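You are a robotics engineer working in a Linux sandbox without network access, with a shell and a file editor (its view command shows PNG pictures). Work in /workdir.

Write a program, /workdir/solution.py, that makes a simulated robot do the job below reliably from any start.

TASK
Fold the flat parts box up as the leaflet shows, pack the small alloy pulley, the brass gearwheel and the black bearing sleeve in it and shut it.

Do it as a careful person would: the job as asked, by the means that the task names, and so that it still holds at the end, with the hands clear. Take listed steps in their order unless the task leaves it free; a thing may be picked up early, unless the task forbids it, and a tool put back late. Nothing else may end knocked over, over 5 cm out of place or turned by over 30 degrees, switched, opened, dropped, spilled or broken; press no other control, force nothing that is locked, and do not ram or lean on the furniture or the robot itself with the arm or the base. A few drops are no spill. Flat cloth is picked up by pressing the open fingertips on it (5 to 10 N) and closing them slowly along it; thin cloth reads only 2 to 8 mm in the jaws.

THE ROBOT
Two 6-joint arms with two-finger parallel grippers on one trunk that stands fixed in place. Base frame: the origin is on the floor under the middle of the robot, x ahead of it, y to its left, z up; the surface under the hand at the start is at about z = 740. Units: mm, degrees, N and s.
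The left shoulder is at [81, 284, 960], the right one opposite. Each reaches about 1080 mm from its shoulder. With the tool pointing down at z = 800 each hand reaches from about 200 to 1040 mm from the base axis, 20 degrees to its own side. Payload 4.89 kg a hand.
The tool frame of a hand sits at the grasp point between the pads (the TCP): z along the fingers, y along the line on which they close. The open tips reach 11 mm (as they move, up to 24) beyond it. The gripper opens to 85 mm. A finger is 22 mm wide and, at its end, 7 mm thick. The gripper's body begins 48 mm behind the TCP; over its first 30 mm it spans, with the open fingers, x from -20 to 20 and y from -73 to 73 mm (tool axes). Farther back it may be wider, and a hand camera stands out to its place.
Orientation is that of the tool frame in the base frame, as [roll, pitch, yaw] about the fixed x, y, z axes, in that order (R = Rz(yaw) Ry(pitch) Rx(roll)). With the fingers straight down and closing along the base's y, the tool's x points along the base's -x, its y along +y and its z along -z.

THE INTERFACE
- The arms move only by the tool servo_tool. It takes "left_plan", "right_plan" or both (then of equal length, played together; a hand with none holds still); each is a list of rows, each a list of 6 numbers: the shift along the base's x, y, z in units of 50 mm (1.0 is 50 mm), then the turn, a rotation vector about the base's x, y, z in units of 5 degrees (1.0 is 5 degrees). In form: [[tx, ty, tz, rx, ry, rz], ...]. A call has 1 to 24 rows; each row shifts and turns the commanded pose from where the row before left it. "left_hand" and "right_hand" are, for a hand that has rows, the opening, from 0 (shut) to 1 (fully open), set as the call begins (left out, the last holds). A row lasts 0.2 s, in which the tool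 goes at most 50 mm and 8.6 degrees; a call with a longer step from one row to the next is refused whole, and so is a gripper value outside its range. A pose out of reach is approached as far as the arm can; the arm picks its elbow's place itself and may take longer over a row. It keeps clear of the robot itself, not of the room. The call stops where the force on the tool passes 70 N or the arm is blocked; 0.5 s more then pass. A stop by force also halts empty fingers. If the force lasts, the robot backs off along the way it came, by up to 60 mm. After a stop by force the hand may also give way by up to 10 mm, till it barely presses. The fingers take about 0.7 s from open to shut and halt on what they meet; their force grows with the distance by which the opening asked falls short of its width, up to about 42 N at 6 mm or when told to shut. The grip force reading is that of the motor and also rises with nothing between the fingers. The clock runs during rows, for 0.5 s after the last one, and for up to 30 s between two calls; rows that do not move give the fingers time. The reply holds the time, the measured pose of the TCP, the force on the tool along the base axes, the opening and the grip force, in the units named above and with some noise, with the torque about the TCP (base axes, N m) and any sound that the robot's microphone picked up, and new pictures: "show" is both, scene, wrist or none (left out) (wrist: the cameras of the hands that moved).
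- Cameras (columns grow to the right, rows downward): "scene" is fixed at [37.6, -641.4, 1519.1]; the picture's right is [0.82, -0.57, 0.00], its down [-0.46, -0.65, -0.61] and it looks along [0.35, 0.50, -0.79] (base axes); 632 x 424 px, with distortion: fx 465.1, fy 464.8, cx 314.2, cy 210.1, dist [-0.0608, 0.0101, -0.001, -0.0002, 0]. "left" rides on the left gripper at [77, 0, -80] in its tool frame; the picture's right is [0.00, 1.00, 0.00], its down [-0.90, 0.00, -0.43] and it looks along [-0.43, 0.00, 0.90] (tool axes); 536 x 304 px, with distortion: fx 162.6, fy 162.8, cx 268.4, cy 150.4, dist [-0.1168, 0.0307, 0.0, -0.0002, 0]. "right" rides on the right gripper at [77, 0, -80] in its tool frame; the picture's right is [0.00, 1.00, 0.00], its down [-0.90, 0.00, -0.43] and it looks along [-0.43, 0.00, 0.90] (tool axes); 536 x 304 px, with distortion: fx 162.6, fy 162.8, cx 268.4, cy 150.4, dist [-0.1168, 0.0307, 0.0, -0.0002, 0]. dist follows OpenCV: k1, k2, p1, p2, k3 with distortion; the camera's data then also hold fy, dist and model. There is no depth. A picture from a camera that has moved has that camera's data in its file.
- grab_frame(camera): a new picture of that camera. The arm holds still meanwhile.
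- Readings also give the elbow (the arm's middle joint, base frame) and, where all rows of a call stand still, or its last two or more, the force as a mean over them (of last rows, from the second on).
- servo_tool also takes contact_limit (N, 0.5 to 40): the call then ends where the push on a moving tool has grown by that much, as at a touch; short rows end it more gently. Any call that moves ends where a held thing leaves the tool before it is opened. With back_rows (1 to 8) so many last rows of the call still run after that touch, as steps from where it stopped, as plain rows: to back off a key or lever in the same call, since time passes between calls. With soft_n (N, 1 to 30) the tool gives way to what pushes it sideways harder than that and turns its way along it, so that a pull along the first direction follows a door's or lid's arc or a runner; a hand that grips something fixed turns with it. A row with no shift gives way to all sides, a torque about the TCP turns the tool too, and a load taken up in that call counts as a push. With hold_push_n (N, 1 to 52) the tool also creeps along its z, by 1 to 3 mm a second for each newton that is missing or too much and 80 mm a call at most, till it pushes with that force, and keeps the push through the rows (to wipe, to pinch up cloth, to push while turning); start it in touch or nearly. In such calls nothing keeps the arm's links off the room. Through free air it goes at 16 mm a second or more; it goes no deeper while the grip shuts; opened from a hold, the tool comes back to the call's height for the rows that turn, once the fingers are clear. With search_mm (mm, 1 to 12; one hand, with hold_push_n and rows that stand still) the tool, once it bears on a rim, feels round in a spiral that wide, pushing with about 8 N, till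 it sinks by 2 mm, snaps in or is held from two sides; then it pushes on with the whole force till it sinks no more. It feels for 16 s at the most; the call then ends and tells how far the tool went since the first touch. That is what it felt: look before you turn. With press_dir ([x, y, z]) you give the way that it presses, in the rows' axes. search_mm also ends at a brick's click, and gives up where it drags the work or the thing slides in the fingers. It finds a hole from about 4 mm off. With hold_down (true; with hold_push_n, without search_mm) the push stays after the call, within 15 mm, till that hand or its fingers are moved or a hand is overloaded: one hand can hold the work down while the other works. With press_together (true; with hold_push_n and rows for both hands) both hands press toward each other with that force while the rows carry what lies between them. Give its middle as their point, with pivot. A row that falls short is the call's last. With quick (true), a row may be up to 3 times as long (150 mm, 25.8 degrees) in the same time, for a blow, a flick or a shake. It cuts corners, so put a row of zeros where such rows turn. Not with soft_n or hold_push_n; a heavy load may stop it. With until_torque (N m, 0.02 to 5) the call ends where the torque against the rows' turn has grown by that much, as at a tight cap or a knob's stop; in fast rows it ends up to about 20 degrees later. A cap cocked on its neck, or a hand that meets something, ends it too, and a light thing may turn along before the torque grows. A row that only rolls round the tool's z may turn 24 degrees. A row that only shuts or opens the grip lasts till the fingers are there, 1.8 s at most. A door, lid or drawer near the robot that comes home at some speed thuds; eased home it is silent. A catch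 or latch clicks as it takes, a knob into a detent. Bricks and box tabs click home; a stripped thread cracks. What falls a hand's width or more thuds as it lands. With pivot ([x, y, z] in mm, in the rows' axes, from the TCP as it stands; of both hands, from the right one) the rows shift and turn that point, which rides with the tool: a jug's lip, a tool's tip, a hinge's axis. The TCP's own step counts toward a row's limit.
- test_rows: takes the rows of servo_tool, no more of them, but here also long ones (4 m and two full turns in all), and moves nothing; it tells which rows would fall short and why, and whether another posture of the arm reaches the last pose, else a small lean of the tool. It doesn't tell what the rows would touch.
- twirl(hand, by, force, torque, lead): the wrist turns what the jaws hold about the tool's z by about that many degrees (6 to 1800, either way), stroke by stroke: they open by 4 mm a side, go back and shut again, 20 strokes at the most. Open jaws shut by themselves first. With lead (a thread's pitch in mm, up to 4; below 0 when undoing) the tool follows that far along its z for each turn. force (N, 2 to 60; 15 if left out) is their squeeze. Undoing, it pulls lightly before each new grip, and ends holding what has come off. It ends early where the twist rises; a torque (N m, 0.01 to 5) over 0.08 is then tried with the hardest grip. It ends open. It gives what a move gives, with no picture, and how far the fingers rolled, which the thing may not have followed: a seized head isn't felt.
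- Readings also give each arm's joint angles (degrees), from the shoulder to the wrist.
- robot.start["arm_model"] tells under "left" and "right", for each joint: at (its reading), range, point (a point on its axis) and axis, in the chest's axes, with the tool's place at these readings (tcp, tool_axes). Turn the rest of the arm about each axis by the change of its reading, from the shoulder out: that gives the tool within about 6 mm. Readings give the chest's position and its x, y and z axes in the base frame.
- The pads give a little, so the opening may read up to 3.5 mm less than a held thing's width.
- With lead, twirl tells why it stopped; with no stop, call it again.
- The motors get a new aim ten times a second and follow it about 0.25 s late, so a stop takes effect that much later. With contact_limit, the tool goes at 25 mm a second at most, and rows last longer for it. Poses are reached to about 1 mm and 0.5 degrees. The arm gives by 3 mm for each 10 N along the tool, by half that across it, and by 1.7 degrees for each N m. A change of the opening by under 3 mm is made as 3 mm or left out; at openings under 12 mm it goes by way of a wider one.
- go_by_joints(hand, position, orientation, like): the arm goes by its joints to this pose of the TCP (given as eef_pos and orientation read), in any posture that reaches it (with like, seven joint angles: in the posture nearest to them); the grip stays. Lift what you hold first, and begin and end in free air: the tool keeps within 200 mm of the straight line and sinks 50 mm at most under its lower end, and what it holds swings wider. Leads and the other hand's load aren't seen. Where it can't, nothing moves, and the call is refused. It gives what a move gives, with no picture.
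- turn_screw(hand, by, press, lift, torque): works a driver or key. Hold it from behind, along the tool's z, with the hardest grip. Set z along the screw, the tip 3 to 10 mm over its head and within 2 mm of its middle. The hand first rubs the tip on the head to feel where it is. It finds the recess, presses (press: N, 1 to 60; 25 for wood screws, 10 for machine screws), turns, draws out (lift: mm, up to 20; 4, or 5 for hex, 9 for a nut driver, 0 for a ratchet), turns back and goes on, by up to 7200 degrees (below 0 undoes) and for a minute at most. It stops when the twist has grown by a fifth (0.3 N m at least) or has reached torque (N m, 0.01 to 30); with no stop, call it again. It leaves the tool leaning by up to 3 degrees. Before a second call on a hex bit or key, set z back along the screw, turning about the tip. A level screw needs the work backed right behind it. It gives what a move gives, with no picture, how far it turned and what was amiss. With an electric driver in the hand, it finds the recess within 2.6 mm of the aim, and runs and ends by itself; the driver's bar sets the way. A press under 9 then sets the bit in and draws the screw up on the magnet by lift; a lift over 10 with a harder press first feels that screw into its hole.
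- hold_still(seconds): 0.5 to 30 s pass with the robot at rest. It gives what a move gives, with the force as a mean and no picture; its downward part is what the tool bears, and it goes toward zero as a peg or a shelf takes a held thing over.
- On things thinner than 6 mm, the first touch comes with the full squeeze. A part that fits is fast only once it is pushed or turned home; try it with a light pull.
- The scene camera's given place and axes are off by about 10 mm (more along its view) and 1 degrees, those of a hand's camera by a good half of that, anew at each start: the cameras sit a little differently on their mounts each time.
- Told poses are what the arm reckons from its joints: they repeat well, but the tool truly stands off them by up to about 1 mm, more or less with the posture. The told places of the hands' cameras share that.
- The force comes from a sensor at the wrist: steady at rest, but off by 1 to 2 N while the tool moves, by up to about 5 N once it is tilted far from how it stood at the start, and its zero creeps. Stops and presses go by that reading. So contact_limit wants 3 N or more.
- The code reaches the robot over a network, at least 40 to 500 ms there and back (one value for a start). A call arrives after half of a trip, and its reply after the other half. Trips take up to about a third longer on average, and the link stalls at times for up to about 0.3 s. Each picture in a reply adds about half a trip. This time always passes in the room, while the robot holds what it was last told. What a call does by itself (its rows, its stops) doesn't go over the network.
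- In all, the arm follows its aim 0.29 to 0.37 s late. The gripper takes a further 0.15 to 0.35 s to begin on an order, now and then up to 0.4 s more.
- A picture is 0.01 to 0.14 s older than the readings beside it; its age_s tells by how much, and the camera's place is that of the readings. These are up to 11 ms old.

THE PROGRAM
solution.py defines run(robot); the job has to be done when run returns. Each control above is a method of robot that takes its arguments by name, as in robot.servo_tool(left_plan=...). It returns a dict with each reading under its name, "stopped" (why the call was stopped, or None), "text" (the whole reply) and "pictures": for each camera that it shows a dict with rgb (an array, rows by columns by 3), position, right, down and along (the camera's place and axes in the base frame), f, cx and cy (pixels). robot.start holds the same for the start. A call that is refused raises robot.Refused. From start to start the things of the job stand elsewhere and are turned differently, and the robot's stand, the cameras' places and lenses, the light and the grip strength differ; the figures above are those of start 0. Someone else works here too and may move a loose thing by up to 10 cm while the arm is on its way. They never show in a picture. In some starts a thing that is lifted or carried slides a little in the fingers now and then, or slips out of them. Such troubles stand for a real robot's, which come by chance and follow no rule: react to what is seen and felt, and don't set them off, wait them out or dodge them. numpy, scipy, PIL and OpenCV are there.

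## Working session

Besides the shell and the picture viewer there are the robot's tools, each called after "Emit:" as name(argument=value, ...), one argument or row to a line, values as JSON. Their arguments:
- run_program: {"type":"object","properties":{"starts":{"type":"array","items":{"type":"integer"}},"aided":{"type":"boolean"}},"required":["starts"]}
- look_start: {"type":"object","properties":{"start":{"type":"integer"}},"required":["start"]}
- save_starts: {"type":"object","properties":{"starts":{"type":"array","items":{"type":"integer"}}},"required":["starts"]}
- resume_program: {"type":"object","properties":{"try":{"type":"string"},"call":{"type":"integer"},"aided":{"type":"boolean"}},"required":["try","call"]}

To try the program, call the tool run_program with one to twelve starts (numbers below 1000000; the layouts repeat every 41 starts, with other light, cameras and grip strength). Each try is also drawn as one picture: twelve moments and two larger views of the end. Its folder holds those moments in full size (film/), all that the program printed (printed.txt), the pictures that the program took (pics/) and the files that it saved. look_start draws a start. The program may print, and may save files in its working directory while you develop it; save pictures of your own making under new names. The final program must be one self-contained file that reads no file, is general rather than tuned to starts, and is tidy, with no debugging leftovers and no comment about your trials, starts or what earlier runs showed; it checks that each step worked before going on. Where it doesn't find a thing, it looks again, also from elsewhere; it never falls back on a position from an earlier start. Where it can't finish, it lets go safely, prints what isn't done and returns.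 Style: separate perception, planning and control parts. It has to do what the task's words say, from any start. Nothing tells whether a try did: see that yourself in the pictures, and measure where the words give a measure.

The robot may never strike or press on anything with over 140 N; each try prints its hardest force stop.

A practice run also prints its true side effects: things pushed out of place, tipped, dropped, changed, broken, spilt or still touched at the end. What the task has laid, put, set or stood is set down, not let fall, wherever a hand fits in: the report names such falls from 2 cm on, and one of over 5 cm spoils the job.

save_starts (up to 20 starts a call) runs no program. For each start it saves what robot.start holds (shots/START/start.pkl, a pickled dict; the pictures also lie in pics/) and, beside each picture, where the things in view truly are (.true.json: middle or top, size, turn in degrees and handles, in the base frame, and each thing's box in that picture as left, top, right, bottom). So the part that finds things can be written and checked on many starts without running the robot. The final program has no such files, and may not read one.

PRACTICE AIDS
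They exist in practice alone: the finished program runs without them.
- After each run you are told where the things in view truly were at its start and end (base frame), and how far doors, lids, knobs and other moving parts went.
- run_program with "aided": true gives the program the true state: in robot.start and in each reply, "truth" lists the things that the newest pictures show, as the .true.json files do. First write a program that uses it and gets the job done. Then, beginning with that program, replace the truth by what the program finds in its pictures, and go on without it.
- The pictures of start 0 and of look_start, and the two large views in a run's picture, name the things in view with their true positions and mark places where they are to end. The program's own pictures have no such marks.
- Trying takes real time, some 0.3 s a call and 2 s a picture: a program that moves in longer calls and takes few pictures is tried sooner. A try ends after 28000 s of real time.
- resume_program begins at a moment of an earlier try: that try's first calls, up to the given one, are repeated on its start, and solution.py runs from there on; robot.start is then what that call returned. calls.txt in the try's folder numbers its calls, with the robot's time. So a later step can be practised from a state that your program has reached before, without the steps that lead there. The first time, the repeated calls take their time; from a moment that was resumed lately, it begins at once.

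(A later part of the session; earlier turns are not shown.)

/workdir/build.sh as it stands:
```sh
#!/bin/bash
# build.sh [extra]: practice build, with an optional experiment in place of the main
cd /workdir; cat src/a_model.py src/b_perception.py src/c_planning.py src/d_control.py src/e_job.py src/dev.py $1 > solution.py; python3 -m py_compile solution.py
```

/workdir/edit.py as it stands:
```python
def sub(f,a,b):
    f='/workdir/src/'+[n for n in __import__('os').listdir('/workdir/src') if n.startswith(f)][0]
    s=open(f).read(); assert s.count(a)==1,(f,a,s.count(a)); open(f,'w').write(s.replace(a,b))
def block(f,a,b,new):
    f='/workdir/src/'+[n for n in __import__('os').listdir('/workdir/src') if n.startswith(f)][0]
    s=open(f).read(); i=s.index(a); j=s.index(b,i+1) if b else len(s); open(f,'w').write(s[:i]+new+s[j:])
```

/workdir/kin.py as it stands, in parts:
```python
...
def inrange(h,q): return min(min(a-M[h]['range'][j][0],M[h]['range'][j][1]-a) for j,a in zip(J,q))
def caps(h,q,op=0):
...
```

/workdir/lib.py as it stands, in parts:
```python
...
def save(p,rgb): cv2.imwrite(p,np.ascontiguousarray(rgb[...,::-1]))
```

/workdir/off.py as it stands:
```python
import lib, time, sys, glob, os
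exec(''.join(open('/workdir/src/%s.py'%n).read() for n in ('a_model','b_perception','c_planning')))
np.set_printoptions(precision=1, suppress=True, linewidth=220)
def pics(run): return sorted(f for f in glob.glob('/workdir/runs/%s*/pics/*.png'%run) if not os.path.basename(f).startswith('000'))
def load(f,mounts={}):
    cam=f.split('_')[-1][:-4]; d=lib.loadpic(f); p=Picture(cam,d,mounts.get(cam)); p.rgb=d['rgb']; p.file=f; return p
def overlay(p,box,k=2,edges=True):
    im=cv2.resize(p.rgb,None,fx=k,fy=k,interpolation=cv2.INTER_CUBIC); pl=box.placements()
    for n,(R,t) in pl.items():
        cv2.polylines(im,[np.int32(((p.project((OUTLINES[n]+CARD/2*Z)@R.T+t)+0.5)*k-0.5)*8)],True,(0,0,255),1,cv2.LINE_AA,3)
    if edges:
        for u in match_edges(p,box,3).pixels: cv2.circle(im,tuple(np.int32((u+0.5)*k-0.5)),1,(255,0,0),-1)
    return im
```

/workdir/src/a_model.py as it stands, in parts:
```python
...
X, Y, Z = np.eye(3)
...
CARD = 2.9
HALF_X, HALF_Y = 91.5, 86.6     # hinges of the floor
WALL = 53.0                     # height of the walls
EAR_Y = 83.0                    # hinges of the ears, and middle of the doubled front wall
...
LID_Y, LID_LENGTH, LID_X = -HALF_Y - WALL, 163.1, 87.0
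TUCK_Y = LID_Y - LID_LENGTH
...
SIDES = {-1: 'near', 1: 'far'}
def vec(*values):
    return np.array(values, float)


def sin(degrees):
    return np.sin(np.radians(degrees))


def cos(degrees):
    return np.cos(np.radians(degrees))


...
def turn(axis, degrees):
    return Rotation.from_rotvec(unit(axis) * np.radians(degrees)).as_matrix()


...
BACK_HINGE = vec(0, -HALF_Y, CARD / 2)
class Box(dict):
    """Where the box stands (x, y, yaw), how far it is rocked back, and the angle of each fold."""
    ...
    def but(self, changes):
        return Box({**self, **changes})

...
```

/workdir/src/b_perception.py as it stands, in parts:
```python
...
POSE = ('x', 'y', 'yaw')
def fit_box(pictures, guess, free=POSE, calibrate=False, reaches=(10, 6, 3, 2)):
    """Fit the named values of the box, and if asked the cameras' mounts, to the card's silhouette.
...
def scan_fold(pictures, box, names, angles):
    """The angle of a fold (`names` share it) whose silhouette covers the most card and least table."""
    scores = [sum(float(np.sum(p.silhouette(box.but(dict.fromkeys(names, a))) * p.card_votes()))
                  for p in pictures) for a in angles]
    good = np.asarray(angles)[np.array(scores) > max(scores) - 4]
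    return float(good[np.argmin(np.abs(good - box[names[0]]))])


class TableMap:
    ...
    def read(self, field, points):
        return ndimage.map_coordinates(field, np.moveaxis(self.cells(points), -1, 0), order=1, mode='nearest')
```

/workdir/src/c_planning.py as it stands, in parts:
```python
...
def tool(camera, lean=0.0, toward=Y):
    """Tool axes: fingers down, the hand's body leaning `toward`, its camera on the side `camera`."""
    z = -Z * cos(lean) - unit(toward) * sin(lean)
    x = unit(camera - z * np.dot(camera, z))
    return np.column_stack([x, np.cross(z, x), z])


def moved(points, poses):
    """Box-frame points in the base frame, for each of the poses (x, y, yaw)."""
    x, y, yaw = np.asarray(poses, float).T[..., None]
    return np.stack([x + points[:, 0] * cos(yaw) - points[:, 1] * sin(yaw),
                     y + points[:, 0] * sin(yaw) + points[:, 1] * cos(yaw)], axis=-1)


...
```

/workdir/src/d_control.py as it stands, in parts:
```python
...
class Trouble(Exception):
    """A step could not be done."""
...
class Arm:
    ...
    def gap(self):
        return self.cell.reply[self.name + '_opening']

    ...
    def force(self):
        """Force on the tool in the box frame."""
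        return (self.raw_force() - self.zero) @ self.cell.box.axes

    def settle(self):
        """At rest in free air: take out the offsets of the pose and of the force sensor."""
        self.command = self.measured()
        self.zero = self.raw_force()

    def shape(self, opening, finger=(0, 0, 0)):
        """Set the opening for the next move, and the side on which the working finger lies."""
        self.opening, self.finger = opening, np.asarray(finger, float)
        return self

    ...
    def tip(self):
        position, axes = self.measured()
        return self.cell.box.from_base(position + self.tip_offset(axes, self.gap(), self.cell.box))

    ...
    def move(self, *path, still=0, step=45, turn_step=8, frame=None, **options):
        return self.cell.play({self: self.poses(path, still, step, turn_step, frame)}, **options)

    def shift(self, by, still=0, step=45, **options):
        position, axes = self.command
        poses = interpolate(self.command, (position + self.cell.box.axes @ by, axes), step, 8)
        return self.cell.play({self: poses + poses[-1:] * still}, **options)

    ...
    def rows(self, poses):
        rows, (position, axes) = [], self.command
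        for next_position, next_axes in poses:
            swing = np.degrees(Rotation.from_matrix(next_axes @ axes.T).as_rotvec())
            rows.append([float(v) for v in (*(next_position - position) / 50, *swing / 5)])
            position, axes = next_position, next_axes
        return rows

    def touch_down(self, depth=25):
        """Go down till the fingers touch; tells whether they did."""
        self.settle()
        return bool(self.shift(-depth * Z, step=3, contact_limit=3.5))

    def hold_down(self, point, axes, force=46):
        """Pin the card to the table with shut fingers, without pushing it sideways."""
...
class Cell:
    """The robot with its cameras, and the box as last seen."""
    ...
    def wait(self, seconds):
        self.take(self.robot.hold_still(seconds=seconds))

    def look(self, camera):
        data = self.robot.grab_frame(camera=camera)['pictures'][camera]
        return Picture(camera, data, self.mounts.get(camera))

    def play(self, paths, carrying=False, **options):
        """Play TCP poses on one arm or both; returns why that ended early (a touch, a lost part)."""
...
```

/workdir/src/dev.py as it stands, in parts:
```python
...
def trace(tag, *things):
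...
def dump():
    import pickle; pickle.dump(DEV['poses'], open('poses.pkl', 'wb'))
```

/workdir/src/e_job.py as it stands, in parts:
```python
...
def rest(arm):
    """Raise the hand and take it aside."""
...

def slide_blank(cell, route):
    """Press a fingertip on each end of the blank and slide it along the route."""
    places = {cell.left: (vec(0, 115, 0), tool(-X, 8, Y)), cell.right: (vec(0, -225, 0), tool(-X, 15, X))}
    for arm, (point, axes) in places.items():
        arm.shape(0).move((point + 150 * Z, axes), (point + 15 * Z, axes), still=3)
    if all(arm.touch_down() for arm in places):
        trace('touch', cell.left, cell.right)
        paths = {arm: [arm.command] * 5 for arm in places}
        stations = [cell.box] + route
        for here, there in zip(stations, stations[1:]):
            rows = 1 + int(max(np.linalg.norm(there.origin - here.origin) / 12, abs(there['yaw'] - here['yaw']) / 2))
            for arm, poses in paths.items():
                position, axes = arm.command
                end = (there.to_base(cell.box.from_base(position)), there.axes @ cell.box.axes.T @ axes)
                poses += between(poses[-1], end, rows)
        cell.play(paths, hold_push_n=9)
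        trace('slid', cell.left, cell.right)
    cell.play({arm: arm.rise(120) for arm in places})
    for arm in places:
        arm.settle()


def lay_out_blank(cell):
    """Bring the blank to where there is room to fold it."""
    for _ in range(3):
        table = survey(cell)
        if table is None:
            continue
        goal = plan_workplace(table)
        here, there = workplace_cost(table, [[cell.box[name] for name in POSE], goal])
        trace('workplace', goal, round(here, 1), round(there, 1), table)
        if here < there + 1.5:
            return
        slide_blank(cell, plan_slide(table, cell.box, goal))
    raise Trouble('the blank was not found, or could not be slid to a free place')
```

```bash
cd /workdir
cat >> src/c_planning.py <<'EOF'
def plan_slide_grips(table, route):
    """Where the left and the right fingertip press the blank: far apart, and borne by the table."""
    poses = [[box[name] for name in POSE] for box in route]
    for point in (vec(0, -325, 0), vec(108, -245, 0), vec(50, -180, 0)):
        track = moved(point[None], poses)
        if track[..., 0].min() > 320 and table.read(table.to_edge, track).min() > 45:
            break
    lean = np.clip((420 - track[..., 0].min()) / 5, 0, 20)
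    return (vec(0, 172, 0), tool(-X)), (point, tool(-X, lean, X))


# A flap that is raised from the table: a point of its hinge, its outward direction, its length,
# the side for the hand's camera, and how far it is folded over so that it rests as wanted.
Flap = namedtuple('Flap', 'name hinge outward length camera fold_to')
SIDE_FLAPS = [Flap(SIDES[sx] + ' side', vec(sx * HALF_X, 25, 0), sx * X, 53.2, Y, 163) for sx in (-1, 1)]
INNER_FLAP = Flap('inner wall', vec(0, 142.5, 0), Y, 54.7, -X, 62)
WING_FLAPS = [Flap(SIDES[sx] + ' wing', vec(sx * LID_X, -265, 0), sx * X, 44.4, -Y, 168) for sx in (-1, 1)]
TUCK_FLAP = Flap('tuck', vec(0, TUCK_Y, 0), -Y, 44.0, -X, 120)


def flap_point(flap, out, up):
    return flap.hinge + flap.outward * out + up * Z


def lift_axes(flap):
    """Nearly upright, so that only the finger outside the flap's edge reaches the table."""
    return tool(flap.camera, 3, flap.outward)


def plan_edge_lift(flap, radius, floor, top):
    """The pad, pressed against the flap's edge, carries it up on an arc about the hinge."""
    return [(flap_point(flap, radius * cos(a), floor + (radius + 2) * sin(a)), lift_axes(flap))
            for a in np.linspace(0, top, 14)[1:]]


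def plan_fold_over(flap, offset, angles):
    """Shut fingertips push on a raised flap's outer face, the hand leaning away from the other one."""
    away = flap.camera if flap.camera[1] else -Y
    axes = tool(flap.camera, 10, away)
    aside = away * (15 if flap in SIDE_FLAPS else 4 if flap in WING_FLAPS else 0)
    path = []
    for a in angles:
        if a <= 90:
            out, up = flap.length * cos(a), max(5, CARD / 2 + flap.length * sin(a) - 12)
        else:
            out, up = (flap.length - 11.5) * cos(a), 3.4 + (flap.length - 11.5) * sin(a) - CARD / 2 * cos(a)
        path.append((flap_point(flap, out + offset + CARD / 2 * sin(a) + 4.5, up) + aside, axes))
    return path


def plan_front_ear(sx, angles):
    """Shut fingertips swing a front ear of a standing side in."""
    path = []
    for a in angles:
        along, behind = vec(-sx * sin(a), cos(a), 0), vec(sx * cos(a), sin(a), 0)
        thickness = CARD / 2 + 11 * abs(behind[1]) + 5 * abs(behind[0])
        path.append((vec(sx * HALF_X, EAR_Y, 13) + 42 * along + thickness * behind, tool(Y, 15, behind)))
    return path


def plan_back_ear(sx, angles):
    path = []
    for a in angles:
        along, behind = vec(-sx * sin(a), -cos(a), 0), vec(sx * cos(a), -sin(a), 0)
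        thickness = CARD / 2 + 11 * abs(behind[1]) + 7 * abs(behind[0])
        path.append((vec(sx * HALF_X, -EAR_Y, 20) + 42 * along + thickness * behind, tool(-Y, 10, -Y)))
    return path


def in_midplane(points, axes):
    return [(vec(0, y, z), axes) for y, z in points]


# Shut fingertips raise the front wall by the inner wall and bend that down over the ears.
RAISE_FRONT = in_midplane([(214, 40), (208, 5), (195, 8), (180, 24), (165, 44), (141, 62), (122, 74), (95, 81),
                           (84, 81), (75, 79)], tool(-X))
BEND_INNER = in_midplane([(69, 69), (65, 58), (64, 48), (66, 40), (68, 37)], tool(-X))
LEAVE_INNER = in_midplane([(58, 50), (66, 78), (90, 115)], tool(-X))
# The jaws then straddle the sprung-back wall and close as it comes upright: (lean, height, opening).
CLOSE_ON_WALL = [(38, 35, 43), (25, 33, 35), (12, 30, 27), (0, 27, 18), (0, 25, 12)]
WALL_GRIP = vec(0, EAR_Y + 0.3, 25)
PALM_LEAN = 56                      # with this lean the gripper's palm bears on the top of the wall


def plan_stand_wall():
    """The outer pad pushes the sprung-back front wall upright."""
    arc = [(HALF_Y + 36 * cos(a) + CARD / 2 * sin(a), CARD / 2 + 36 * sin(a) - CARD / 2 * cos(a))
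           for a in (45, 55, 65, 75, 82, 87)]
    return in_midplane([(175, 100), (150, 45), (130, 27)] + arc, tool(Y.copy() * 0 - X, 45, Y))


def rocked(point, axes, angle):
    """A fingertip pose carried along as the box is rocked back about the floor's back hinge."""
    rock = turn(X, angle)
    return BACK_HINGE + rock @ (point - BACK_HINGE), rock @ axes


def on_lid(back_wall, lid, along, off):
    """The point `along` the lid and `off` its outer face, for the angles of the back wall and the lid."""
    slope = back_wall + lid
    hinge = BACK_HINGE + WALL * vec(0, -cos(back_wall), sin(back_wall))
    return hinge + along * vec(0, -cos(slope), sin(slope)) + off * vec(0, -sin(slope), -cos(slope))


def plan_lid_push(back_wall, lid):
    return on_lid(back_wall, lid, 120, 4 if lid == 0 else 3), tool(-X, 75 - 0.4 * lid, -Y)


def plan_tuck_push(lid, tuck, along):
    """Shut fingertips on the tuck's outer face, with the back wall upright."""
    slope = lid + tuck
    point = on_lid(90, lid, LID_LENGTH, 0) + along * vec(0, sin(slope), cos(slope))
    return point + 3 * vec(0, -cos(slope), sin(slope)), tool(-X, 65, Y)


EOF
python3 - <<'EOF'
from edit import *
sub('c_',"tool(Y.copy() * 0 - X, 45, Y)","tool(-X, 45, Y)")
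sub('e_',"def slide_blank(cell, route):","def slide_blank(cell, table, route):")
sub('e_',"places = {cell.left: (vec(0, 115, 0), tool(-X, 8, Y)), cell.right: (vec(0, -225, 0), tool(-X, 15, X))}","places = dict(zip((cell.left, cell.right), plan_slide_grips(table, [cell.box] + route)))")
sub('e_',"hold_push_n=9","hold_push_n=12")
sub('e_',"slide_blank(cell, plan_slide","slide_blank(cell, table, plan_slide")
sub('e_',"for _ in range(3):","for _ in range(7):")
EOF
cat >> src/e_job.py <<'EOF'
def relocate(cell, arm, views, folds=(), scan=None):
    """Look at the box from the views in turn till the model fits; update its pose and the folds."""
    pictures = []
    for view in views:
        arm.shape(arm.opening).move(view, still=2)
        pictures.append(cell.look(arm.name))
        guess = cell.box
        for name, angles in (scan or {}).items():
            guess = guess.but({name: scan_fold(pictures, guess, [name], angles)})
        fit = fit_box(pictures, guess, POSE + tuple(folds))
        trace('look', fit)
        if fit.agreement > 0.55 and fit.count > 60:
            cell.box = fit.box
            return True
    return False


def lift_edge(arm, flap, squeeze, top):
    """Raise a flap from the table by its edge. Returns where that edge was felt, or None if it slipped."""
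    axes, outside = lift_axes(flap), flap.length + 8

    def to(out, up, **options):
        arm.move((flap_point(flap, out, up), axes), **options)

    def felt():
        return arm.force() @ flap.outward

    arm.shape(85 if flap is not TUCK_FLAP else 70, flap.outward)
    to(outside, 80)
    to(outside, 6, still=3)
    arm.settle()
    to(outside, -2.2, step=3, still=3)
    floor = -2.2 + np.clip((arm.force()[2] - 1.2) / 3, -1.5, 3)
    trace('  table', arm)
    to(outside, floor)
    for out in (flap.length - 4, flap.length - 7):
        to(out, floor, step=2, still=3)
        if felt() > 4:
            break
    trace('  edge', arm)
    edge = (arm.tip() - flap.hinge) @ flap.outward
    held = felt() > 4
    if held:
        to(edge - squeeze / 2.9, floor, still=3)
        arm.move(*plan_edge_lift(flap, edge - squeeze / 2.9, floor, top), still=8)
        held = np.linalg.norm(arm.force()) > 4
        trace('  top', arm)
    to(flap.length + 9, flap.length - 6)
    return edge if held else None


def raise_flap(arm, flap, top=50):
    for squeeze in (18, 21, 24):
        edge = lift_edge(arm, flap, squeeze, top)
        if edge is not None:
            return edge - flap.length
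    raise Trouble(f'the {flap.name} could not be raised from the table')


def fold_over(cell, arm, flap, offset, top, seconds=5):
    """Fold a raised flap well past where it is to rest, and hold it there while the crease sets."""
    path = plan_fold_over(flap, offset, np.linspace(20, top, 15))
    start, axes = path[0]
    behind = start + flap.outward * 12
    arm.shape(0).move((behind + 40 * Z, axes), still=3)
    arm.move((behind, axes), *path, still=2)
    trace('  over', arm)
    cell.wait(seconds)
    back = plan_fold_over(flap, offset, np.linspace(top, 55, 6)[1:])
    arm.move(*back, (back[-1][0] + 55 * Z, axes))


def fold_flap(cell, arm, flap, views, wanted):
    """Fold a flap till it is seen to rest at the wanted angle or more."""
    offset, top = 0.0, flap.fold_to
    for _ in range(4):
        if cell.box[flap.name] < 20:
            offset = raise_flap(arm, flap)
        fold_over(cell, arm, flap, offset, top)
        cell.box = cell.box.but({flap.name: wanted + 4})
        if not relocate(cell, arm, views, [flap.name], {flap.name: np.arange(0, 121, 4)}):
            raise Trouble(f'the box was lost from sight while its {flap.name} was folded')
        if cell.box[flap.name] >= wanted:
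            return
        if cell.box[flap.name] > 40:
            top = min(172, top + 1.6 * (wanted + 3 - cell.box[flap.name]))
    if cell.box[flap.name] < wanted - 5:
        raise Trouble(f'the {flap.name} does not stay folded')


FRONT_VIEWS = [(vec(0, 120, 130), tool(Y)), (vec(0, 90, 180), tool(Y))]
BACK_VIEWS = [(vec(0, -340, 130), tool(-Y)), (vec(0, -370, 180), tool(-Y))]


def fold_sides(cell):
    """Leaflet step 2. The right hand pins the floor from here on."""
    for _ in range(4):
        laid_out = cell.box
        cell.right.hold_down(vec(0, -15, 0), tool(-Y, 35, -Y))
        trace('held', cell.right)
        cell.left.shape(0)
        if (relocate(cell, cell.left, FRONT_VIEWS) and np.linalg.norm(cell.box.origin - laid_out.origin) < 12
                and abs(cell.box['yaw'] - laid_out['yaw']) < 4):
            break
        let_go(cell.right)
        lay_out_blank(cell)
    else:
        raise Trouble('the blank does not stay where it is laid')
    for flap in SIDE_FLAPS:
        side = flap.name.split()[0]
        cell.box = cell.box.but({side + ' front ear': -32, side + ' back ear': -32})
        fold_flap(cell, cell.left, flap, FRONT_VIEWS, 87)


def let_go(arm):
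    """Lift a hand off what it pins."""
    arm.shift(30 * Z, step=10)
    arm.shift(130 * Z, still=2)
    arm.settle()


def swing_ear(cell, arm, plan, sx, start, top):
    path = plan(sx, np.linspace(start, top, 13))
    point, axes = path[0]
    point = point + (38 * sx * X if start == 0 else 0)
    arm.shape(0).move((point + 85 * Z, axes), (point, axes), *path, still=2)
    cell.wait(2.5)
    back = plan(sx, np.linspace(top, 65, 5)[1:])
    arm.move(*back, (back[-1][0] + 80 * Z, back[-1][1]))


def fold_ears(cell, arm, end, views):
    """Leaflet steps 3 and 6: swing the two ears at one end in."""
    plan, start, top = (plan_front_ear, 0, 144) if end == 'front' else (plan_back_ear, -55, 150)
    for sx in (1, -1):
        name = f'{SIDES[sx]} {end} ear'
        for _ in range(3):
            swing_ear(cell, arm, plan, sx, start, top)
            cell.box = cell.box.but({name: 85})
            if not relocate(cell, arm, views, [SIDES[sx] + ' side'], {name: np.arange(-35, 96, 10)}):
                raise Trouble(f'the box was lost from sight while its {name} was folded')
            if cell.box[name] > 50:
                break
        else:
            raise Trouble(f'the {name} does not stay folded')


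def turn_inner_wall_in(cell):
    """Leaflet step 4: raise the front wall, and bend the inner wall down over the ears."""
    arm = cell.left
    arm.shape(85).move((vec(0, 160, 120), tool(-X)))
    raise_flap(arm, INNER_FLAP, 62)
    arm.shape(0).move(RAISE_FRONT[0], still=3)
    arm.move(*RAISE_FRONT[1:], step=10, still=10)
    trace('  wall up', arm)
    for pose in BEND_INNER:
        arm.move(pose, step=8, still=2)
        trace('  bend', arm)
        if arm.force()[2] > 16:
            break
    cell.wait(3)
    arm.move(*LEAVE_INNER, step=20)


def lock_front_wall(cell):
    """Leaflet step 5: pinch the doubled wall and press its top till the tabs click into the floor."""
    arm = cell.left
    path = plan_stand_wall()
    arm.shape(85, Y).move(*path[:3], still=2)
    arm.settle()
    arm.move(*path[3:], still=2)
    for lean, height, opening in CLOSE_ON_WALL:
        arm.shape(opening, Y).move((vec(0, 89.3, height), tool(-X, lean, Y)), step=6, turn_step=4, still=2)
        trace('  close', arm)
    arm.shape(12).move((WALL_GRIP + 4 * Z, tool(-X)), (WALL_GRIP + 6 * Z, tool(-X, PALM_LEAN, X)),
                       turn_step=4, still=3)
    trace('  leaned', arm)
    heard = len(cell.sounds)
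    for _ in range(22):
        push = arm.force()[2]
        if push > 16 and arm.opening:
            arm.grip(8)
            arm.grip(0)
        elif push > (50 if ' '.join(cell.sounds[heard:]).count('click') > 1 else 60):
            break
        else:
            arm.shift(-np.clip((62 - push) / 4, 1, 3) * Z, still=3)
        trace('  press', arm)
    cell.wait(3)
    arm.shift(arm.force()[2] / 2.7 * Z, step=5, still=2)
    arm.grip(40)
    arm.shift(vec(30, 0, 90), still=2)
    arm.settle()


def fold_front(cell):
    """Leaflet steps 4 and 5."""
    turn_inner_wall_in(cell)
    for _ in range(3):
        lock_front_wall(cell)
        cell.box = cell.box.but({'front wall': 90, 'wall top': 86, 'inner wall': 94})
        cell.left.shape(0).move((vec(0, 120, 140), tool(-X)))
        seen = relocate(cell, cell.left, FRONT_VIEWS, ['front wall'], {'front wall': np.arange(30, 95, 4)})
        if seen and cell.box['front wall'] > 82:
            return
    raise Trouble('the inner wall did not click into the floor')


def fold_back_ears(cell):
    """Leaflet step 6. The left hand pins the floor."""
    let_go(cell.right)
    cell.right.move((vec(0, -300, 190), tool(-Y)))
    cell.left.hold_down(vec(0, 15, 0), tool(Y, 25, Y), 35)
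    views = [(vec(0, -190, 130), tool(-Y)), (vec(0, -230, 180), tool(-Y))]
    if not relocate(cell, cell.right, views):
        raise Trouble('the box was lost from sight')
    fold_ears(cell, cell.right, 'back', views)
    let_go(cell.left)
    rest(cell.left)


TOP_VIEWS = [(vec(-10, -60, 210), tool(-X)), (vec(0, -140, 230), tool(-Y))]


def fold_back_wall(cell):
    """Leaflet step 7: rock the tray back by its front wall, so that the table folds the back wall up."""
    arm, axes = cell.right, tool(-X)
    for _ in range(3):
        arm.shape(45).move((WALL_GRIP + 130 * Z, axes), (WALL_GRIP, axes), still=2)
        arm.settle()
        arm.grip(0)
        trace('  pinch', arm)
        if 6 < arm.gap() < 16:
            up = [rocked(WALL_GRIP, axes, a) for a in range(0, 91, 5)]
            if not arm.move(*[(point - 2 * Z, a) for point, a in up], still=2, carrying=True):
                trace('  tipped', arm)
                cell.wait(4)
                arm.move(*up[::-1], still=2, carrying=True)
        arm.grip(45)
        arm.shift(130 * Z)
        cell.box = cell.box.but({'back wall': 35})
        arm.shape(0)
        if not relocate(cell, arm, TOP_VIEWS, ['back wall'], {'back wall': np.arange(0, 61, 4)}):
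            raise Trouble('the box was lost from sight while its back wall was folded')
        if cell.box['back wall'] > 24:
            return
    raise Trouble('the back wall does not stay folded')


def fold_lid_flaps(cell):
    """Leaflet step 8: the left hand rocks the lid down onto the table, the right one folds its flaps."""
    left, right = cell.left, cell.right
    right.shape(0).move((vec(0, -420, 230), tool(-Y)))
    slope, point, axes = cell.box['back wall'], vec(0, -216, CARD), tool(Y, 26, Y)
    arc = [(rocked(point + 6 * Z, axes, -a)[0], axes) for a in np.linspace(slope + 8, 4, 9)]
    left.shape(0).move((vec(0, 60, 230), tool(Y)), (arc[0][0] + 100 * Z, axes), arc[0], still=2)
    left.move(*arc, step=10, still=2)
    left.bear_down(46)
    trace('held', left)
    cell.box = cell.box.but({'rock': slope})
    if not relocate(cell, right, BACK_VIEWS, ['rock']):
        raise Trouble('the box was lost from sight as its lid was pressed down')
    for flap in WING_FLAPS:
        fold_flap(cell, right, flap, BACK_VIEWS, 91)
    fold_flap(cell, right, TUCK_FLAP, BACK_VIEWS, 60)

    tuck = cell.box['tuck']
    grip, grip_axes = flap_point(TUCK_FLAP, 18 * cos(tuck), 18 * sin(tuck)), tool(-X, 90 - tuck, -Y)
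    right.shape(36).move((grip - 90 * grip_axes[:, 2], grip_axes), (grip, grip_axes), still=2)
    right.grip(0)
    trace('  tuck pinched', right)
    left.shift(25 * Z, step=8)
    left.move((vec(0, -170, 200), axes), (vec(0, 60, 260), tool(Y)), still=2)
    left.settle()
    rest(left)
    right.move(*[rocked(grip, grip_axes, -a) for a in [*np.linspace(0, slope + 14, 10), slope + 2]], step=10,
               still=2)
    trace('  righted', right)
    right.grip(36)
    right.shift(100 * Z)
    cell.box = cell.box.but({'rock': 0, 'back wall': slope})
    right.shape(0)
    if not relocate(cell, right, TOP_VIEWS, ['back wall'], {'back wall': np.arange(10, 61, 4)}):
        raise Trouble('the box was not set upright again')


def shut_lid(cell):
    """Leaflet step 9: the right hand swings the lid over while the left one guides the tuck in."""
    left, right = cell.left, cell.right
    start = cell.box['back wall'] - 10
    left.shape(0).move((vec(0, 200, 200), tool(-X)), (vec(0, 150, 140), tool(-X, 65, Y)), still=2)
    left.settle()
    right.shape(0).move((vec(0, -380, 220), tool(-X)), (vec(0, -400, 180), tool(-X, 75, -Y)),
                        (vec(0, -350, 90), tool(-X, 75, -Y)), plan_lid_push(start, 0), still=2)
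    right.settle()
    right.move(*[plan_lid_push(a, 0) for a in np.linspace(start, 90, 12)],
               *[plan_lid_push(90, a) for a in np.linspace(10, 66, 12)], still=2)
    trace('  lid 66', right)
    tuck = cell.box['tuck']
    point, axes = plan_tuck_push(66, tuck - 8, 33)
    left.move((point + vec(0, 25, 15), axes), (point, axes), still=2)
    steps = [(67, a, 33) for a in np.linspace(tuck, 104, 7)]
    steps += [(69, 104, 33), (71, 104, 33), (73, 103, 33), (75, 102, 30), (77, 100, 26), (79, 98, 20)]
    cell.play({left: left.poses([plan_tuck_push(*step) for step in steps], still=2),
               right: right.poses([plan_lid_push(90, step[0]) for step in steps])})
    trace('  tuck in', left, right)
    left.shift(vec(0, 40, 25))
    left.shift(vec(0, 60, 80))
    for lid in (84, 88, 91, 92, 93, 94):
        right.move(plan_lid_push(90, lid), step=5, still=3)
        trace('  lid', lid, right)
        if right.force()[2] > 5:
            break
    cell.wait(2)
    right.shift(15 * Z, step=5)
    right.shift(vec(0, -40, 150))
    cell.box = cell.box.but({'back wall': 89, 'lid': 92, 'tuck': 88})
    right.move((vec(0, -140, 230), tool(-X)))
    relocate(cell, right, [(vec(0, -170, 170), tool(-X))], ['lid'], {'lid': np.arange(40, 97, 4)})


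EOF
python3 - <<'EOF'
from edit import *
block('d_',"    def hold_down","class Cell",'''    def hold_down(self, point, axes, force=46):
        self.shape(0).move((point + 130 * Z, axes), (point + 18 * Z, axes), still=3)
        self.bear_down(force)

    def bear_down(self, force):
        """Pin the card just below to the table, without pushing it sideways."""
        if not self.touch_down():
            raise Trouble('the hand did not meet the card that it was to hold down')
        self.shift(-force / 6 * Z, still=3)
        for _ in range(12):
            excess = self.force() - force * Z
            if np.linalg.norm(excess[:2]) < 2 and abs(excess[2]) < 3:
                return
            self.shift(np.clip(excess / vec(5, 5, 2.8), -5, 5), still=3)
        if self.force()[2] < force * 0.7:
            raise Trouble('the hand could not press the card down')


''')
EOF
cat > exp/m2.py <<'EOF'
def mark(cell,tag):
    cell.wait(0.5); print('==',tag,dict((k,round(float(v),1)) for k,v in cell.box.items()),{k:np.round(v,2).tolist() for k,v in cell.mounts.items()},file=open('marks.txt','a'))
def run(robot):
    cell=Cell(robot)
    try:
        for f in (lay_out_blank,fold_sides,lambda c:fold_ears(c,c.left,'front',FRONT_VIEWS),fold_front,fold_back_ears,fold_back_wall,fold_lid_flaps,shut_lid):
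            f(cell); mark(cell,'%s %.1f'%(f.__name__,cell.reply['time_s']))
    except Trouble as e: print('TROUBLE',e)
    finally: dump()
EOF
./build.sh exp/m2.py
```

```text
(no output)
```

Emit:
run_program(
  starts=[0],
  aided=true,
)

```text
start 0: the program ran to its end; ended at 357 s after 163 calls; force stops 0; side effects: parts box is still touched; picture: runs/049_start0/film.png
truly, at the start (base frame, mm): flat parts box middle [458.0, -101.0, 741.0], turned 144.0 degrees; small alloy pulley middle [443.0, 273.0, 748.0], turned -92.0 degrees; flat parts box inside top [457.0, -103.0, 743.0], turned 144.0 degrees; brass gearwheel middle [571.0, 192.0, 748.0], turned -84.0 degrees; black bearing sleeve middle [306.0, 302.0, 748.0], turned -39.0 degrees; flat parts box left side middle [554.0, -171.0, 741.0], turned to 0.0 degrees (shut 90.0, open 0.0); flat parts box left front ear middle [620.0, -80.0, 741.0], turned to -0.0 degrees (shut 90.0, open 0.0); leaflet middle [772.0, -48.0, 873.0], turned -95.0 degrees; flat parts box front wall middle [525.0, -10.0, 741.0], turned to -0.0 degrees (shut 90.0, open 0.0); flat parts box wall top middle [542.0, 14.0, 741.0], turned to -0.0 degrees (shut 90.0, open 0.0); flat parts box left back ear middle [488.0, -262.0, 741.0], turned to 0.0 degrees (shut 90.0, open 0.0); flat parts box inner wall middle [559.0, 38.0, 741.0], turned to -0.0 degrees (shut 90.0, open 0.0); flat parts box back wall middle [392.0, -193.0, 741.0], turned to -0.0 degrees (shut 90.0, open 0.0); flat parts box right side middle [363.0, -32.0, 741.0], turned to 0.0 degrees (shut 90.0, open 0.0); flat parts box right front ear middle [429.0, 59.0, 741.0], turned to -0.0 degrees (shut 90.0, open 0.0); flat parts box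 right back ear middle [297.0, -123.0, 741.0], turned to 0.0 degrees (shut 90.0, open 0.0)
truly, at the end (base frame, mm): flat parts box middle [445.0, -249.0, 741.0], turned -178.0 degrees; small alloy pulley middle [443.0, 273.0, 748.0], turned -92.0 degrees; flat parts box inside top [445.0, -250.0, 743.0], turned -178.0 degrees; black bearing sleeve middle [306.0, 302.0, 748.0], turned -39.0 degrees; flat parts box right back ear middle [340.0, -360.0, 768.0], turned to -34.8 degrees (shut 90.0, open 0.0); flat parts box inner wall middle [442.0, -169.0, 769.0], turned to 95.1 degrees (shut 90.0, open 0.0); flat parts box front wall middle [442.0, -162.0, 768.0], turned to 89.5 degrees (shut 90.0, open 0.0); flat parts box wall top middle [442.0, -165.0, 795.0], turned to 84.1 degrees (shut 90.0, open 0.0); flat parts box left side middle [537.0, -245.0, 768.0], turned to 89.0 degrees (shut 90.0, open 0.0); flat parts box right side middle [353.0, -252.0, 768.0], turned to 89.0 degrees (shut 90.0, open 0.0); flat parts box left back ear middle [511.0, -331.0, 768.0], turned to 86.2 degrees (shut 90.0, open 0.0); flat parts box back wall middle [449.0, -362.0, 741.0], turned to 0.1 degrees (shut 90.0, open 0.0); flat parts box right lid wing middle [345.0, -477.0, 742.0], turned to 0.0 degrees (shut 90.0, open 0.0); flat parts box lid middle [453.0, -470.0, 742.0], turned to -0.1 degrees (shut 90.0, open 0.0); flat parts box lid flap middle [457.0, -573.0, 742.0], turned to 0.0 degrees (shut 90.0, open 0.0); flat parts box left lid wing middle [561.0, -469.0, 742.0], turned to -0.0 degrees (shut 90.0, open 0.0)
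truly, parts that move: flat parts box left side turns from 90 (shut) to 0 (open) degrees: 0 at the start, 0 to 153.5 on the way, 89 at the end; flat parts box left front ear turns from 90 (shut) to 0 (open) degrees: -0 at the start, -53.6 to 143 on the way, 89.6 at the end; flat parts box front wall turns from 90 (shut) to 0 (open) degrees: -0 at the start, -0.1 to 90.5 on the way, 89.5 at the end; flat parts box wall top turns from 90 (shut) to 0 (open) degrees: -0 at the start, -0.3 to 85.7 on the way, 84.1 at the end; flat parts box left back ear turns from 90 (shut) to 0 (open) degrees: 0 at the start, -53.6 to 151.1 on the way, 86.2 at the end; flat parts box inner wall turns from 90 (shut) to 0 (open) degrees: -0 at the start, -0 to 124.6 on the way, 95.1 at the end; flat parts box back wall turns from 90 (shut) to 0 (open) degrees: -0 at the start, -0 to 0.3 on the way, 0.1 at the end; flat parts box right side turns from 90 (shut) to 0 (open) degrees: 0 at the start, 0 to 157.4 on the way, 89 at the end
47   wall up l tip [ 0.6 75.3 79.3] F [-0.4  1.3  1.3] op 0.0
249   bend l tip [ 0.6 69.  72.1] F [-1.1  1.2  5.8] op 0.0
250   bend l tip [ 0.5 65.3 62.4] F [-1.1  1.1  7.5] op 0.0
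252   bend l tip [ 1.4 63.4 51.8] F [-0.8  0.6  8.2] op 0.0
253   bend l tip [ 1.5 63.4 48.8] F [-0.7 -3.3 17.2] op 0.0
266   close l tip [-0.  90.3 35.6] F [0.4 0.8 1.1] op 43.2
268   close l tip [ 0.2 90.8 33.8] F [0.8 0.6 2.6] op 35.1
   TEXT ['stopped in row 5 (left hand): the held thing left the tool; the commanded pose is now the measured one']
272   close l tip [ 0.4 88.4 33.5] F [ 0.6 -2.   9.6] op 26.0
   TEXT ['stopped in row 5 (left hand): the held thing left the tool; the commanded pose is now the measured one']
275   close l tip [ 0.8 87.1 31.3] F [ 0.3 -4.7  7.8] op 17.9
   TEXT ['stopped in row 3 (left hand): the held thing left the tool; the commanded pose is now the measured one']
279   close l tip [ 0.7 87.7 27.4] F [ 1.3 -5.5  4.4] op 12.0
283   leaned l tip [ 0.5 83.3 32.2] F [ 0.3 -4.4  4. ] op 12.0
285   press l tip [-0.  83.6 29.1] F [-1.5 -3.4  5.1] op 12.0
287   press l tip [ 0.1 83.5 27.6] F [-1.7 -2.8  8.4] op 12.0
288   press l tip [ 0.6 83.5 26.3] F [-3.1 -1.  14.2] op 11.7
290   press l tip [ 1.  82.9 24.8] F [-3.6  0.3 18.3] op 11.7
294   press l tip [ 1.  82.8 23.9] F [-3.6 -2.8 13.4] op 9.6
   TEXT ['heard: click, click']
296   press l tip [ 1.1 82.7 23.9] F [-4.7 -2.1 22.2] op 9.6
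298   press l tip [ 1.1 82.7 23.8] F [-6.1 -1.  31.2] op 9.6
299   press l tip [ 1.1 82.8 23.9] F [-7.6  0.  40. ] op 9.6
301   press l tip [ 1.1 82.8 23.8] F [-9.1  1.2 48.7] op 9.6
302   press l tip [ 1.2 82.7 23.6] F [-10.6   2.2  57.2] op 9.6
319 look x=446.9 y=-246.3 yaw=2.0 nfe=85.0 nbe=-32.0 ns=88.4 ffe=85.0 fbe=-32.0 fs=84.5 fw=86.6 wt=86.0 iw=94.0 agree 0.75 n 116 
      TRUE fw=90 iw=95 lbe=-25 lfe=90 ls=89 rbe=-35 rfe=90 rs=89 wt=84 @446,-248,2
342 look x=444.3 y=-247.2 yaw=2.1 nfe=85.0 nbe=-32.0 ns=88.4 ffe=85.0 fbe=-32.0 fs=84.5 fw=86.6 wt=86.0 iw=94.0 agree 0.74 n 122 
      TRUE fw=90 iw=95 lbe=-25 lfe=90 ls=89 rbe=-35 rfe=90 rs=89 wt=84 @445,-248,2
355 look x=444.7 y=-246.9 yaw=1.9 nfe=85.0 nbe=-32.0 ns=88.4 ffe=85.0 fbe=85.0 fs=87.3 fw=86.6 wt=86.0 iw=94.0 agree 0.94 n 145 
      TRUE fw=90 iw=95 lbe=86 lfe=90 ls=89 rbe=-35 rfe=90 rs=89 wt=84 @445,-248,2
   TEXT ["right hand out of reach, approached as far as the arm can: row 6 (row 6: the arm would meet the robot's body; short by 25.0 mm and 0.0 degrees)"]
TROUBLE the right arm cannot reach that far
```

```bash
cd /workdir && cut -c1-150 runs/049_start0/printed.txt | head -56; cut -c1-60 runs/049_start0/marks.txt
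```

```text
29 survey x=458.4 y=-100.8 yaw=-35.9 agree 0.74 n 1169 [ 3.2 -2.6  4.3 -0.1  0.1  0.2] [ 3.5  2.7  5.7  0.   0.2 -0.3]
      TRUE  @458,-101,-36
29 workplace [ 445. -260.    5.] 378.0 0.0
43 touch l tip [  1.  172.1   2.8] F [-0.3  0.4  0.9] op 0.0 r tip [ 107.8 -244.3    3.2] F [-0.5  0.1  1.4] op 0.0
54 slid l tip [-28.3  -4.4   2.5] F [-0.8  4.   9.8] op 0.0 r tip [ 321.9 -251.6    3. ] F [-6.1 -1.1 12.2] op 0.0
88 survey x=444.9 y=-247.6 yaw=2.2 agree 0.89 n 1540 [ 3.7 -2.   4.  -0.  -0.   0.2] [ 3.7  2.5  6.   0.   0.2 -0.3]
      TRUE  @445,-249,2
88 workplace [ 445. -260.    5.] 0.4 0.0
107 held r tip [  0.  -15.    8.3] F [-1.4 -0.2 46.6] op 0.0
111 look x=444.8 y=-247.8 yaw=2.0 agree 0.94 n 145 
      TRUE  @445,-249,2
117   table l tip [-152.7   25.2   -0.5] F [-0.2  1.3  6.1] op 85.5
120   edge l tip [-144.1   25.3   -0. ] F [-9.3  2.7  3.6] op 85.5
127   top l tip [-125.6   25.6   39.1] F [-12.7   3.6   7. ] op 85.5
134   over l tip [-59.6  40.   23.2] F [-16.3   4.9  19.3] op 0.0
144 look x=445.6 y=-247.8 yaw=2.0 nfe=-32.0 nbe=-32.0 ns=92.4 agree 0.83 n 138 
      TRUE rbe=-35 rfe=-35 rs=91 @446,-249,2
150   table l tip [153.6  24.6  -0. ] F [-0.3  0.7  3.8] op 85.3
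154   edge l tip [144.   24.4   0.1] F [ 8.  -1.   0.5] op 85.3
160   top l tip [125.9  24.9  38.7] F [9.4 1.7 3.2] op 85.5
168   over l tip [60.7 38.9 25.3] F [ 9.1  1.3 15.7] op 0.0
177 look x=445.1 y=-248.0 yaw=2.3 nfe=-32.0 nbe=-32.0 ns=92.4 ffe=-32.0 fbe=-32.0 fs=92.7 agree 0.63 n 94 
      TRUE lbe=-25 lfe=-25 ls=89 rbe=-35 rfe=-35 rs=91 @445,-249,2
191 look x=445.5 y=-247.6 yaw=2.3 nfe=-32.0 nbe=-32.0 ns=92.4 ffe=35.0 fbe=-32.0 fs=87.4 agree 0.65 n 85 
      TRUE lbe=-25 lfe=81 ls=85 rbe=-35 rfe=-35 rs=91 @445,-249,2
203 look x=445.7 y=-247.9 yaw=2.4 nfe=-32.0 nbe=-32.0 ns=92.4 ffe=85.0 fbe=-32.0 fs=84.5 agree 0.72 n 108 
      TRUE lbe=-25 lfe=83 ls=84 rbe=-35 rfe=-35 rs=91 @445,-249,2
215 look x=445.3 y=-247.5 yaw=2.1 nfe=85.0 nbe=-32.0 ns=88.4 ffe=85.0 fbe=-32.0 fs=84.5 agree 0.79 n 113 
      TRUE lbe=-25 lfe=83 ls=84 rbe=-35 rfe=81 rs=87 @445,-249,2
225   table l tip [  0.5 205.9  -0.1] F [-0.5  0.4  4.6] op 85.3
228   edge l tip [  0.6 195.6   0.1] F [-1.2  8.4  2.6] op 85.3
235   top l tip [  0.9 167.9  46.2] F [-2.7  9.7  9.5] op 85.5
247   wall up l tip [ 0.6 75.3 79.3] F [-0.4  1.3  1.3] op 0.0
249   bend l tip [ 0.6 69.  72.1] F [-1.1  1.2  5.8] op 0.0
250   bend l tip [ 0.5 65.3 62.4] F [-1.1  1.1  7.5] op 0.0
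252   bend l tip [ 1.4 63.4 51.8] F [-0.8  0.6  8.2] op 0.0
253   bend l tip [ 1.5 63.4 48.8] F [-0.7 -3.3 17.2] op 0.0
266   close l tip [-0.  90.3 35.6] F [0.4 0.8 1.1] op 43.2
268   close l tip [ 0.2 90.8 33.8] F [0.8 0.6 2.6] op 35.1
   TEXT ['stopped in row 5 (left hand): the held thing left the tool; the commanded pose is now the measured one']
272   close l tip [ 0.4 88.4 33.5] F [ 0.6 -2.   9.6] op 26.0
   TEXT ['stopped in row 5 (left hand): the held thing left the tool; the commanded pose is now the measured one']
275   close l tip [ 0.8 87.1 31.3] F [ 0.3 -4.7  7.8] op 17.9
   TEXT ['stopped in row 3 (left hand): the held thing left the tool; the commanded pose is now the measured one']
279   close l tip [ 0.7 87.7 27.4] F [ 1.3 -5.5  4.4] op 12.0
283   leaned l tip [ 0.5 83.3 32.2] F [ 0.3 -4.4  4. ] op 12.0
285   press l tip [-0.  83.6 29.1] F [-1.5 -3.4  5.1] op 12.0
287   press l tip [ 0.1 83.5 27.6] F [-1.7 -2.8  8.4] op 12.0
288   press l tip [ 0.6 83.5 26.3] F [-3.1 -1.  14.2] op 11.7
290   press l tip [ 1.  82.9 24.8] F [-3.6  0.3 18.3] op 11.7
294   press l tip [ 1.  82.8 23.9] F [-3.6 -2.8 13.4] op 9.6
   TEXT ['heard: click, click']
296   press l tip [ 1.1 82.7 23.9] F [-4.7 -2.1 22.2] op 9.6
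298   press l tip [ 1.1 82.7 23.8] F [-6.1 -1.  31.2] op 9.6
299   press l tip [ 1.1 82.8 23.9] F [-7.6  0.  40. ] op 9.6
301   press l tip [ 1.1 82.8 23.8] F [-9.1  1.2 48.7] op 9.6
== lay_out_blank 88.1 {'x': 444.9, 'y': -247.6, 'yaw': 2.2} 
== fold_sides 177.4 {'x': 445.1, 'y': -248.0, 'yaw': 2.3, 'n
== <lambda> 215.1 {'x': 445.3, 'y': -247.5, 'yaw': 2.1, 'nea
== fold_front 319.2 {'x': 446.9, 'y': -246.3, 'yaw': 2.0, 'n
```

```bash
cd /workdir
cat > exp/m2.py <<'EOF'
def front_ears(c): fold_ears(c,c.left,'front',FRONT_VIEWS)
STEPS=['lay_out_blank','fold_sides','front_ears','fold_front','fold_back_ears','fold_back_wall','fold_lid_flaps','pack_parts','shut_lid']
RESUME=None
def mark(cell,tag):
    cell.wait(0.5)
    print(repr(dict(step=tag,t=cell.reply['time_s'],box={k:float(v) for k,v in cell.box.items()},mounts={k:v.tolist() for k,v in cell.mounts.items()},
      arms=[(a.opening,a.command[0].tolist(),a.command[1].tolist(),a.zero.tolist()) for a in (cell.left,cell.right)])),file=open('marks.txt','a'))
def run(robot):
    cell=Cell(robot); steps=STEPS
    if RESUME:
        cell.box=Box(RESUME['box']); cell.mounts={k:np.array(v) for k,v in RESUME['mounts'].items()}; steps=STEPS[STEPS.index(RESUME['step'])+1:]
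        for a,s in zip((cell.left,cell.right),RESUME.get('arms',[])): a.opening=s[0]; a.command=(np.array(s[1]),np.array(s[2])); a.zero=np.array(s[3])
    try:
        for f in steps:
            if f in globals(): globals()[f](cell); mark(cell,f)
    except Trouble as e: print('TROUBLE',e)
    finally: dump()
EOF
cat > res.py <<'EOF'
import sys,glob,os,re
d=glob.glob('/workdir/runs/%s*'%sys.argv[1])[0]
for l in open(d+'/marks.txt'):
    if l.startswith('=='):
        m=re.match(r'== (\S+) (\S+) (\{.*?\}) (\{.*\})',l); r=dict(step=m[1],t=float(m[2]),box=eval(m[3]),mounts=eval(m[4]))
    else: r=eval(l)
    if r['step']==sys.argv[2]: break
else: sys.exit('no mark')
c=[l.split() for l in open(d+'/calls.txt') if 'hold_still' in l]
print(os.path.basename(d),min(c,key=lambda w:abs(float(w[1])-r['t'])))
open('/workdir/exp/_r.py','w').write(open('/workdir/exp/m2.py').read()+'\nRESUME=%r\n'%r+(open(sys.argv[3]).read() if len(sys.argv)>3 else ''))
os.system('/workdir/build.sh exp/_r.py')
EOF
cat > chk.py <<'EOF'
"""chk.py RUN [dx dy dyaw]: least clearances per time slice for the logged commands, with the work moved"""
import sys,glob,pickle,numpy as np,kin
from scipy.spatial.transform import Rotation as Rot
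P=[]
for r in sys.argv[1].split(','): P+=pickle.load(open(glob.glob('/workdir/runs/%s*'%r)[0]+'/poses.pkl','rb'))
dx,dy,da=map(float,sys.argv[2:5]) if len(sys.argv)>4 else (0,0,0)
T=Rot.from_euler('z',da,degrees=True).as_matrix(); q={'left':None,'right':None}; last=None; rows={}
for k,(t,b,arms) in enumerate(P):
    if k%2: continue
    o=np.array([b[0],b[1],740]); C={}; v={}
    for h,((p,R),op) in zip(q,arms):
        if t>95 and np.linalg.norm(p[:2]-o[:2])<600 and p[2]<985: p=o+T@(p-o)+[dx,dy,0]; R=T@R
        qq,ok=kin.ik(h,p,R,q[h]); q[h]=qq if ok else q[h]; C[h]=kin.caps(h,qq,op)
        v[h[0]+'rng']=(kin.inrange(h,qq) if ok else -99,''); v[h[0]+'self']=(kin.gap({'w1':C[h]['w1']},{'base':C[h]['base']})[0]-40,'')
    g=kin.gap(C['left'],C['right']); v['arms']=(g[0],g[1]+'/'+g[2])
    v['low']=min((min(c[0][2],c[1][2])-c[2]-740,h[0]+n) for h in C for n,c in C[h].items() if n not in('f1','f2','base'))
    for n,x in v.items():
        if x[0]<{'arms':22,'low':15}.get(n,12): rows.setdefault((int(t),n),[]).append(x)
print('; '.join('t%d %s %.0f %s'%(t,n,*min(x)) for (t,n),x in sorted(rows.items())))
EOF
python3 - <<'EOF'
from edit import *
sub('c_',"""        path.append((vec(sx * HALF_X, -EAR_Y, 20) + 42 * along + thickness * behind, tool(-Y, 10, -Y)))""","""        path.append((vec(sx * HALF_X, -EAR_Y, 20) + 42 * along + thickness * behind, axes))""")
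sub('c_',"""def plan_back_ear(sx, angles):
    path = []""","""def plan_back_ear(sx, angles):
    \"\"\"The same for a back ear; at the near one the hand leans away from the robot's body.\"\"\"
    axes = tool(-Y, 10, -Y) if sx > 0 else tool(-Y, 21, vec(2, -1, 0))
    path = []""")
EOF
python3 res.py 049 fold_front; timeout 500 python3 chk.py 049
cat > tp3.py <<'EOF'
exec(open('off.py').read())
F=pics('049')[14:]; M={'left':vec(3.7,-2,4,0,0,.2),'right':vec(3.7,2.5,6,0,.2,-.3)}
b=Box(x=445.2,y=-247.8,yaw=2.1)
S=[{'near side':91,'far side':89,'near front ear':-35,'near back ear':-35,'far front ear':-25,'far back ear':-25}]
S+=[{**S[0],'far front ear':81,'far side':85}]; S+=[{**S[1],'near side':89,'far side':89,'near front ear':90,'far front ear':90,'front wall':90,'wall top':84,'inner wall':95}]*2
print(len(F)); ims=[overlay(load(F[i],M),b.but(s))[::1] for i,s in zip((2,3,6,7),S)]
lib.save('v/m.png',cv2.resize(np.vstack([np.hstack(ims[:2]),np.hstack(ims[2:])]),None,fx=0.75,fy=0.75,interpolation=cv2.INTER_AREA))
EOF
python3 tp3.py
```

```text
049_start0 ['145', '320.9', 's', 'hold_still']
t354 rrng 3 ; t354 rself -9 
9
```

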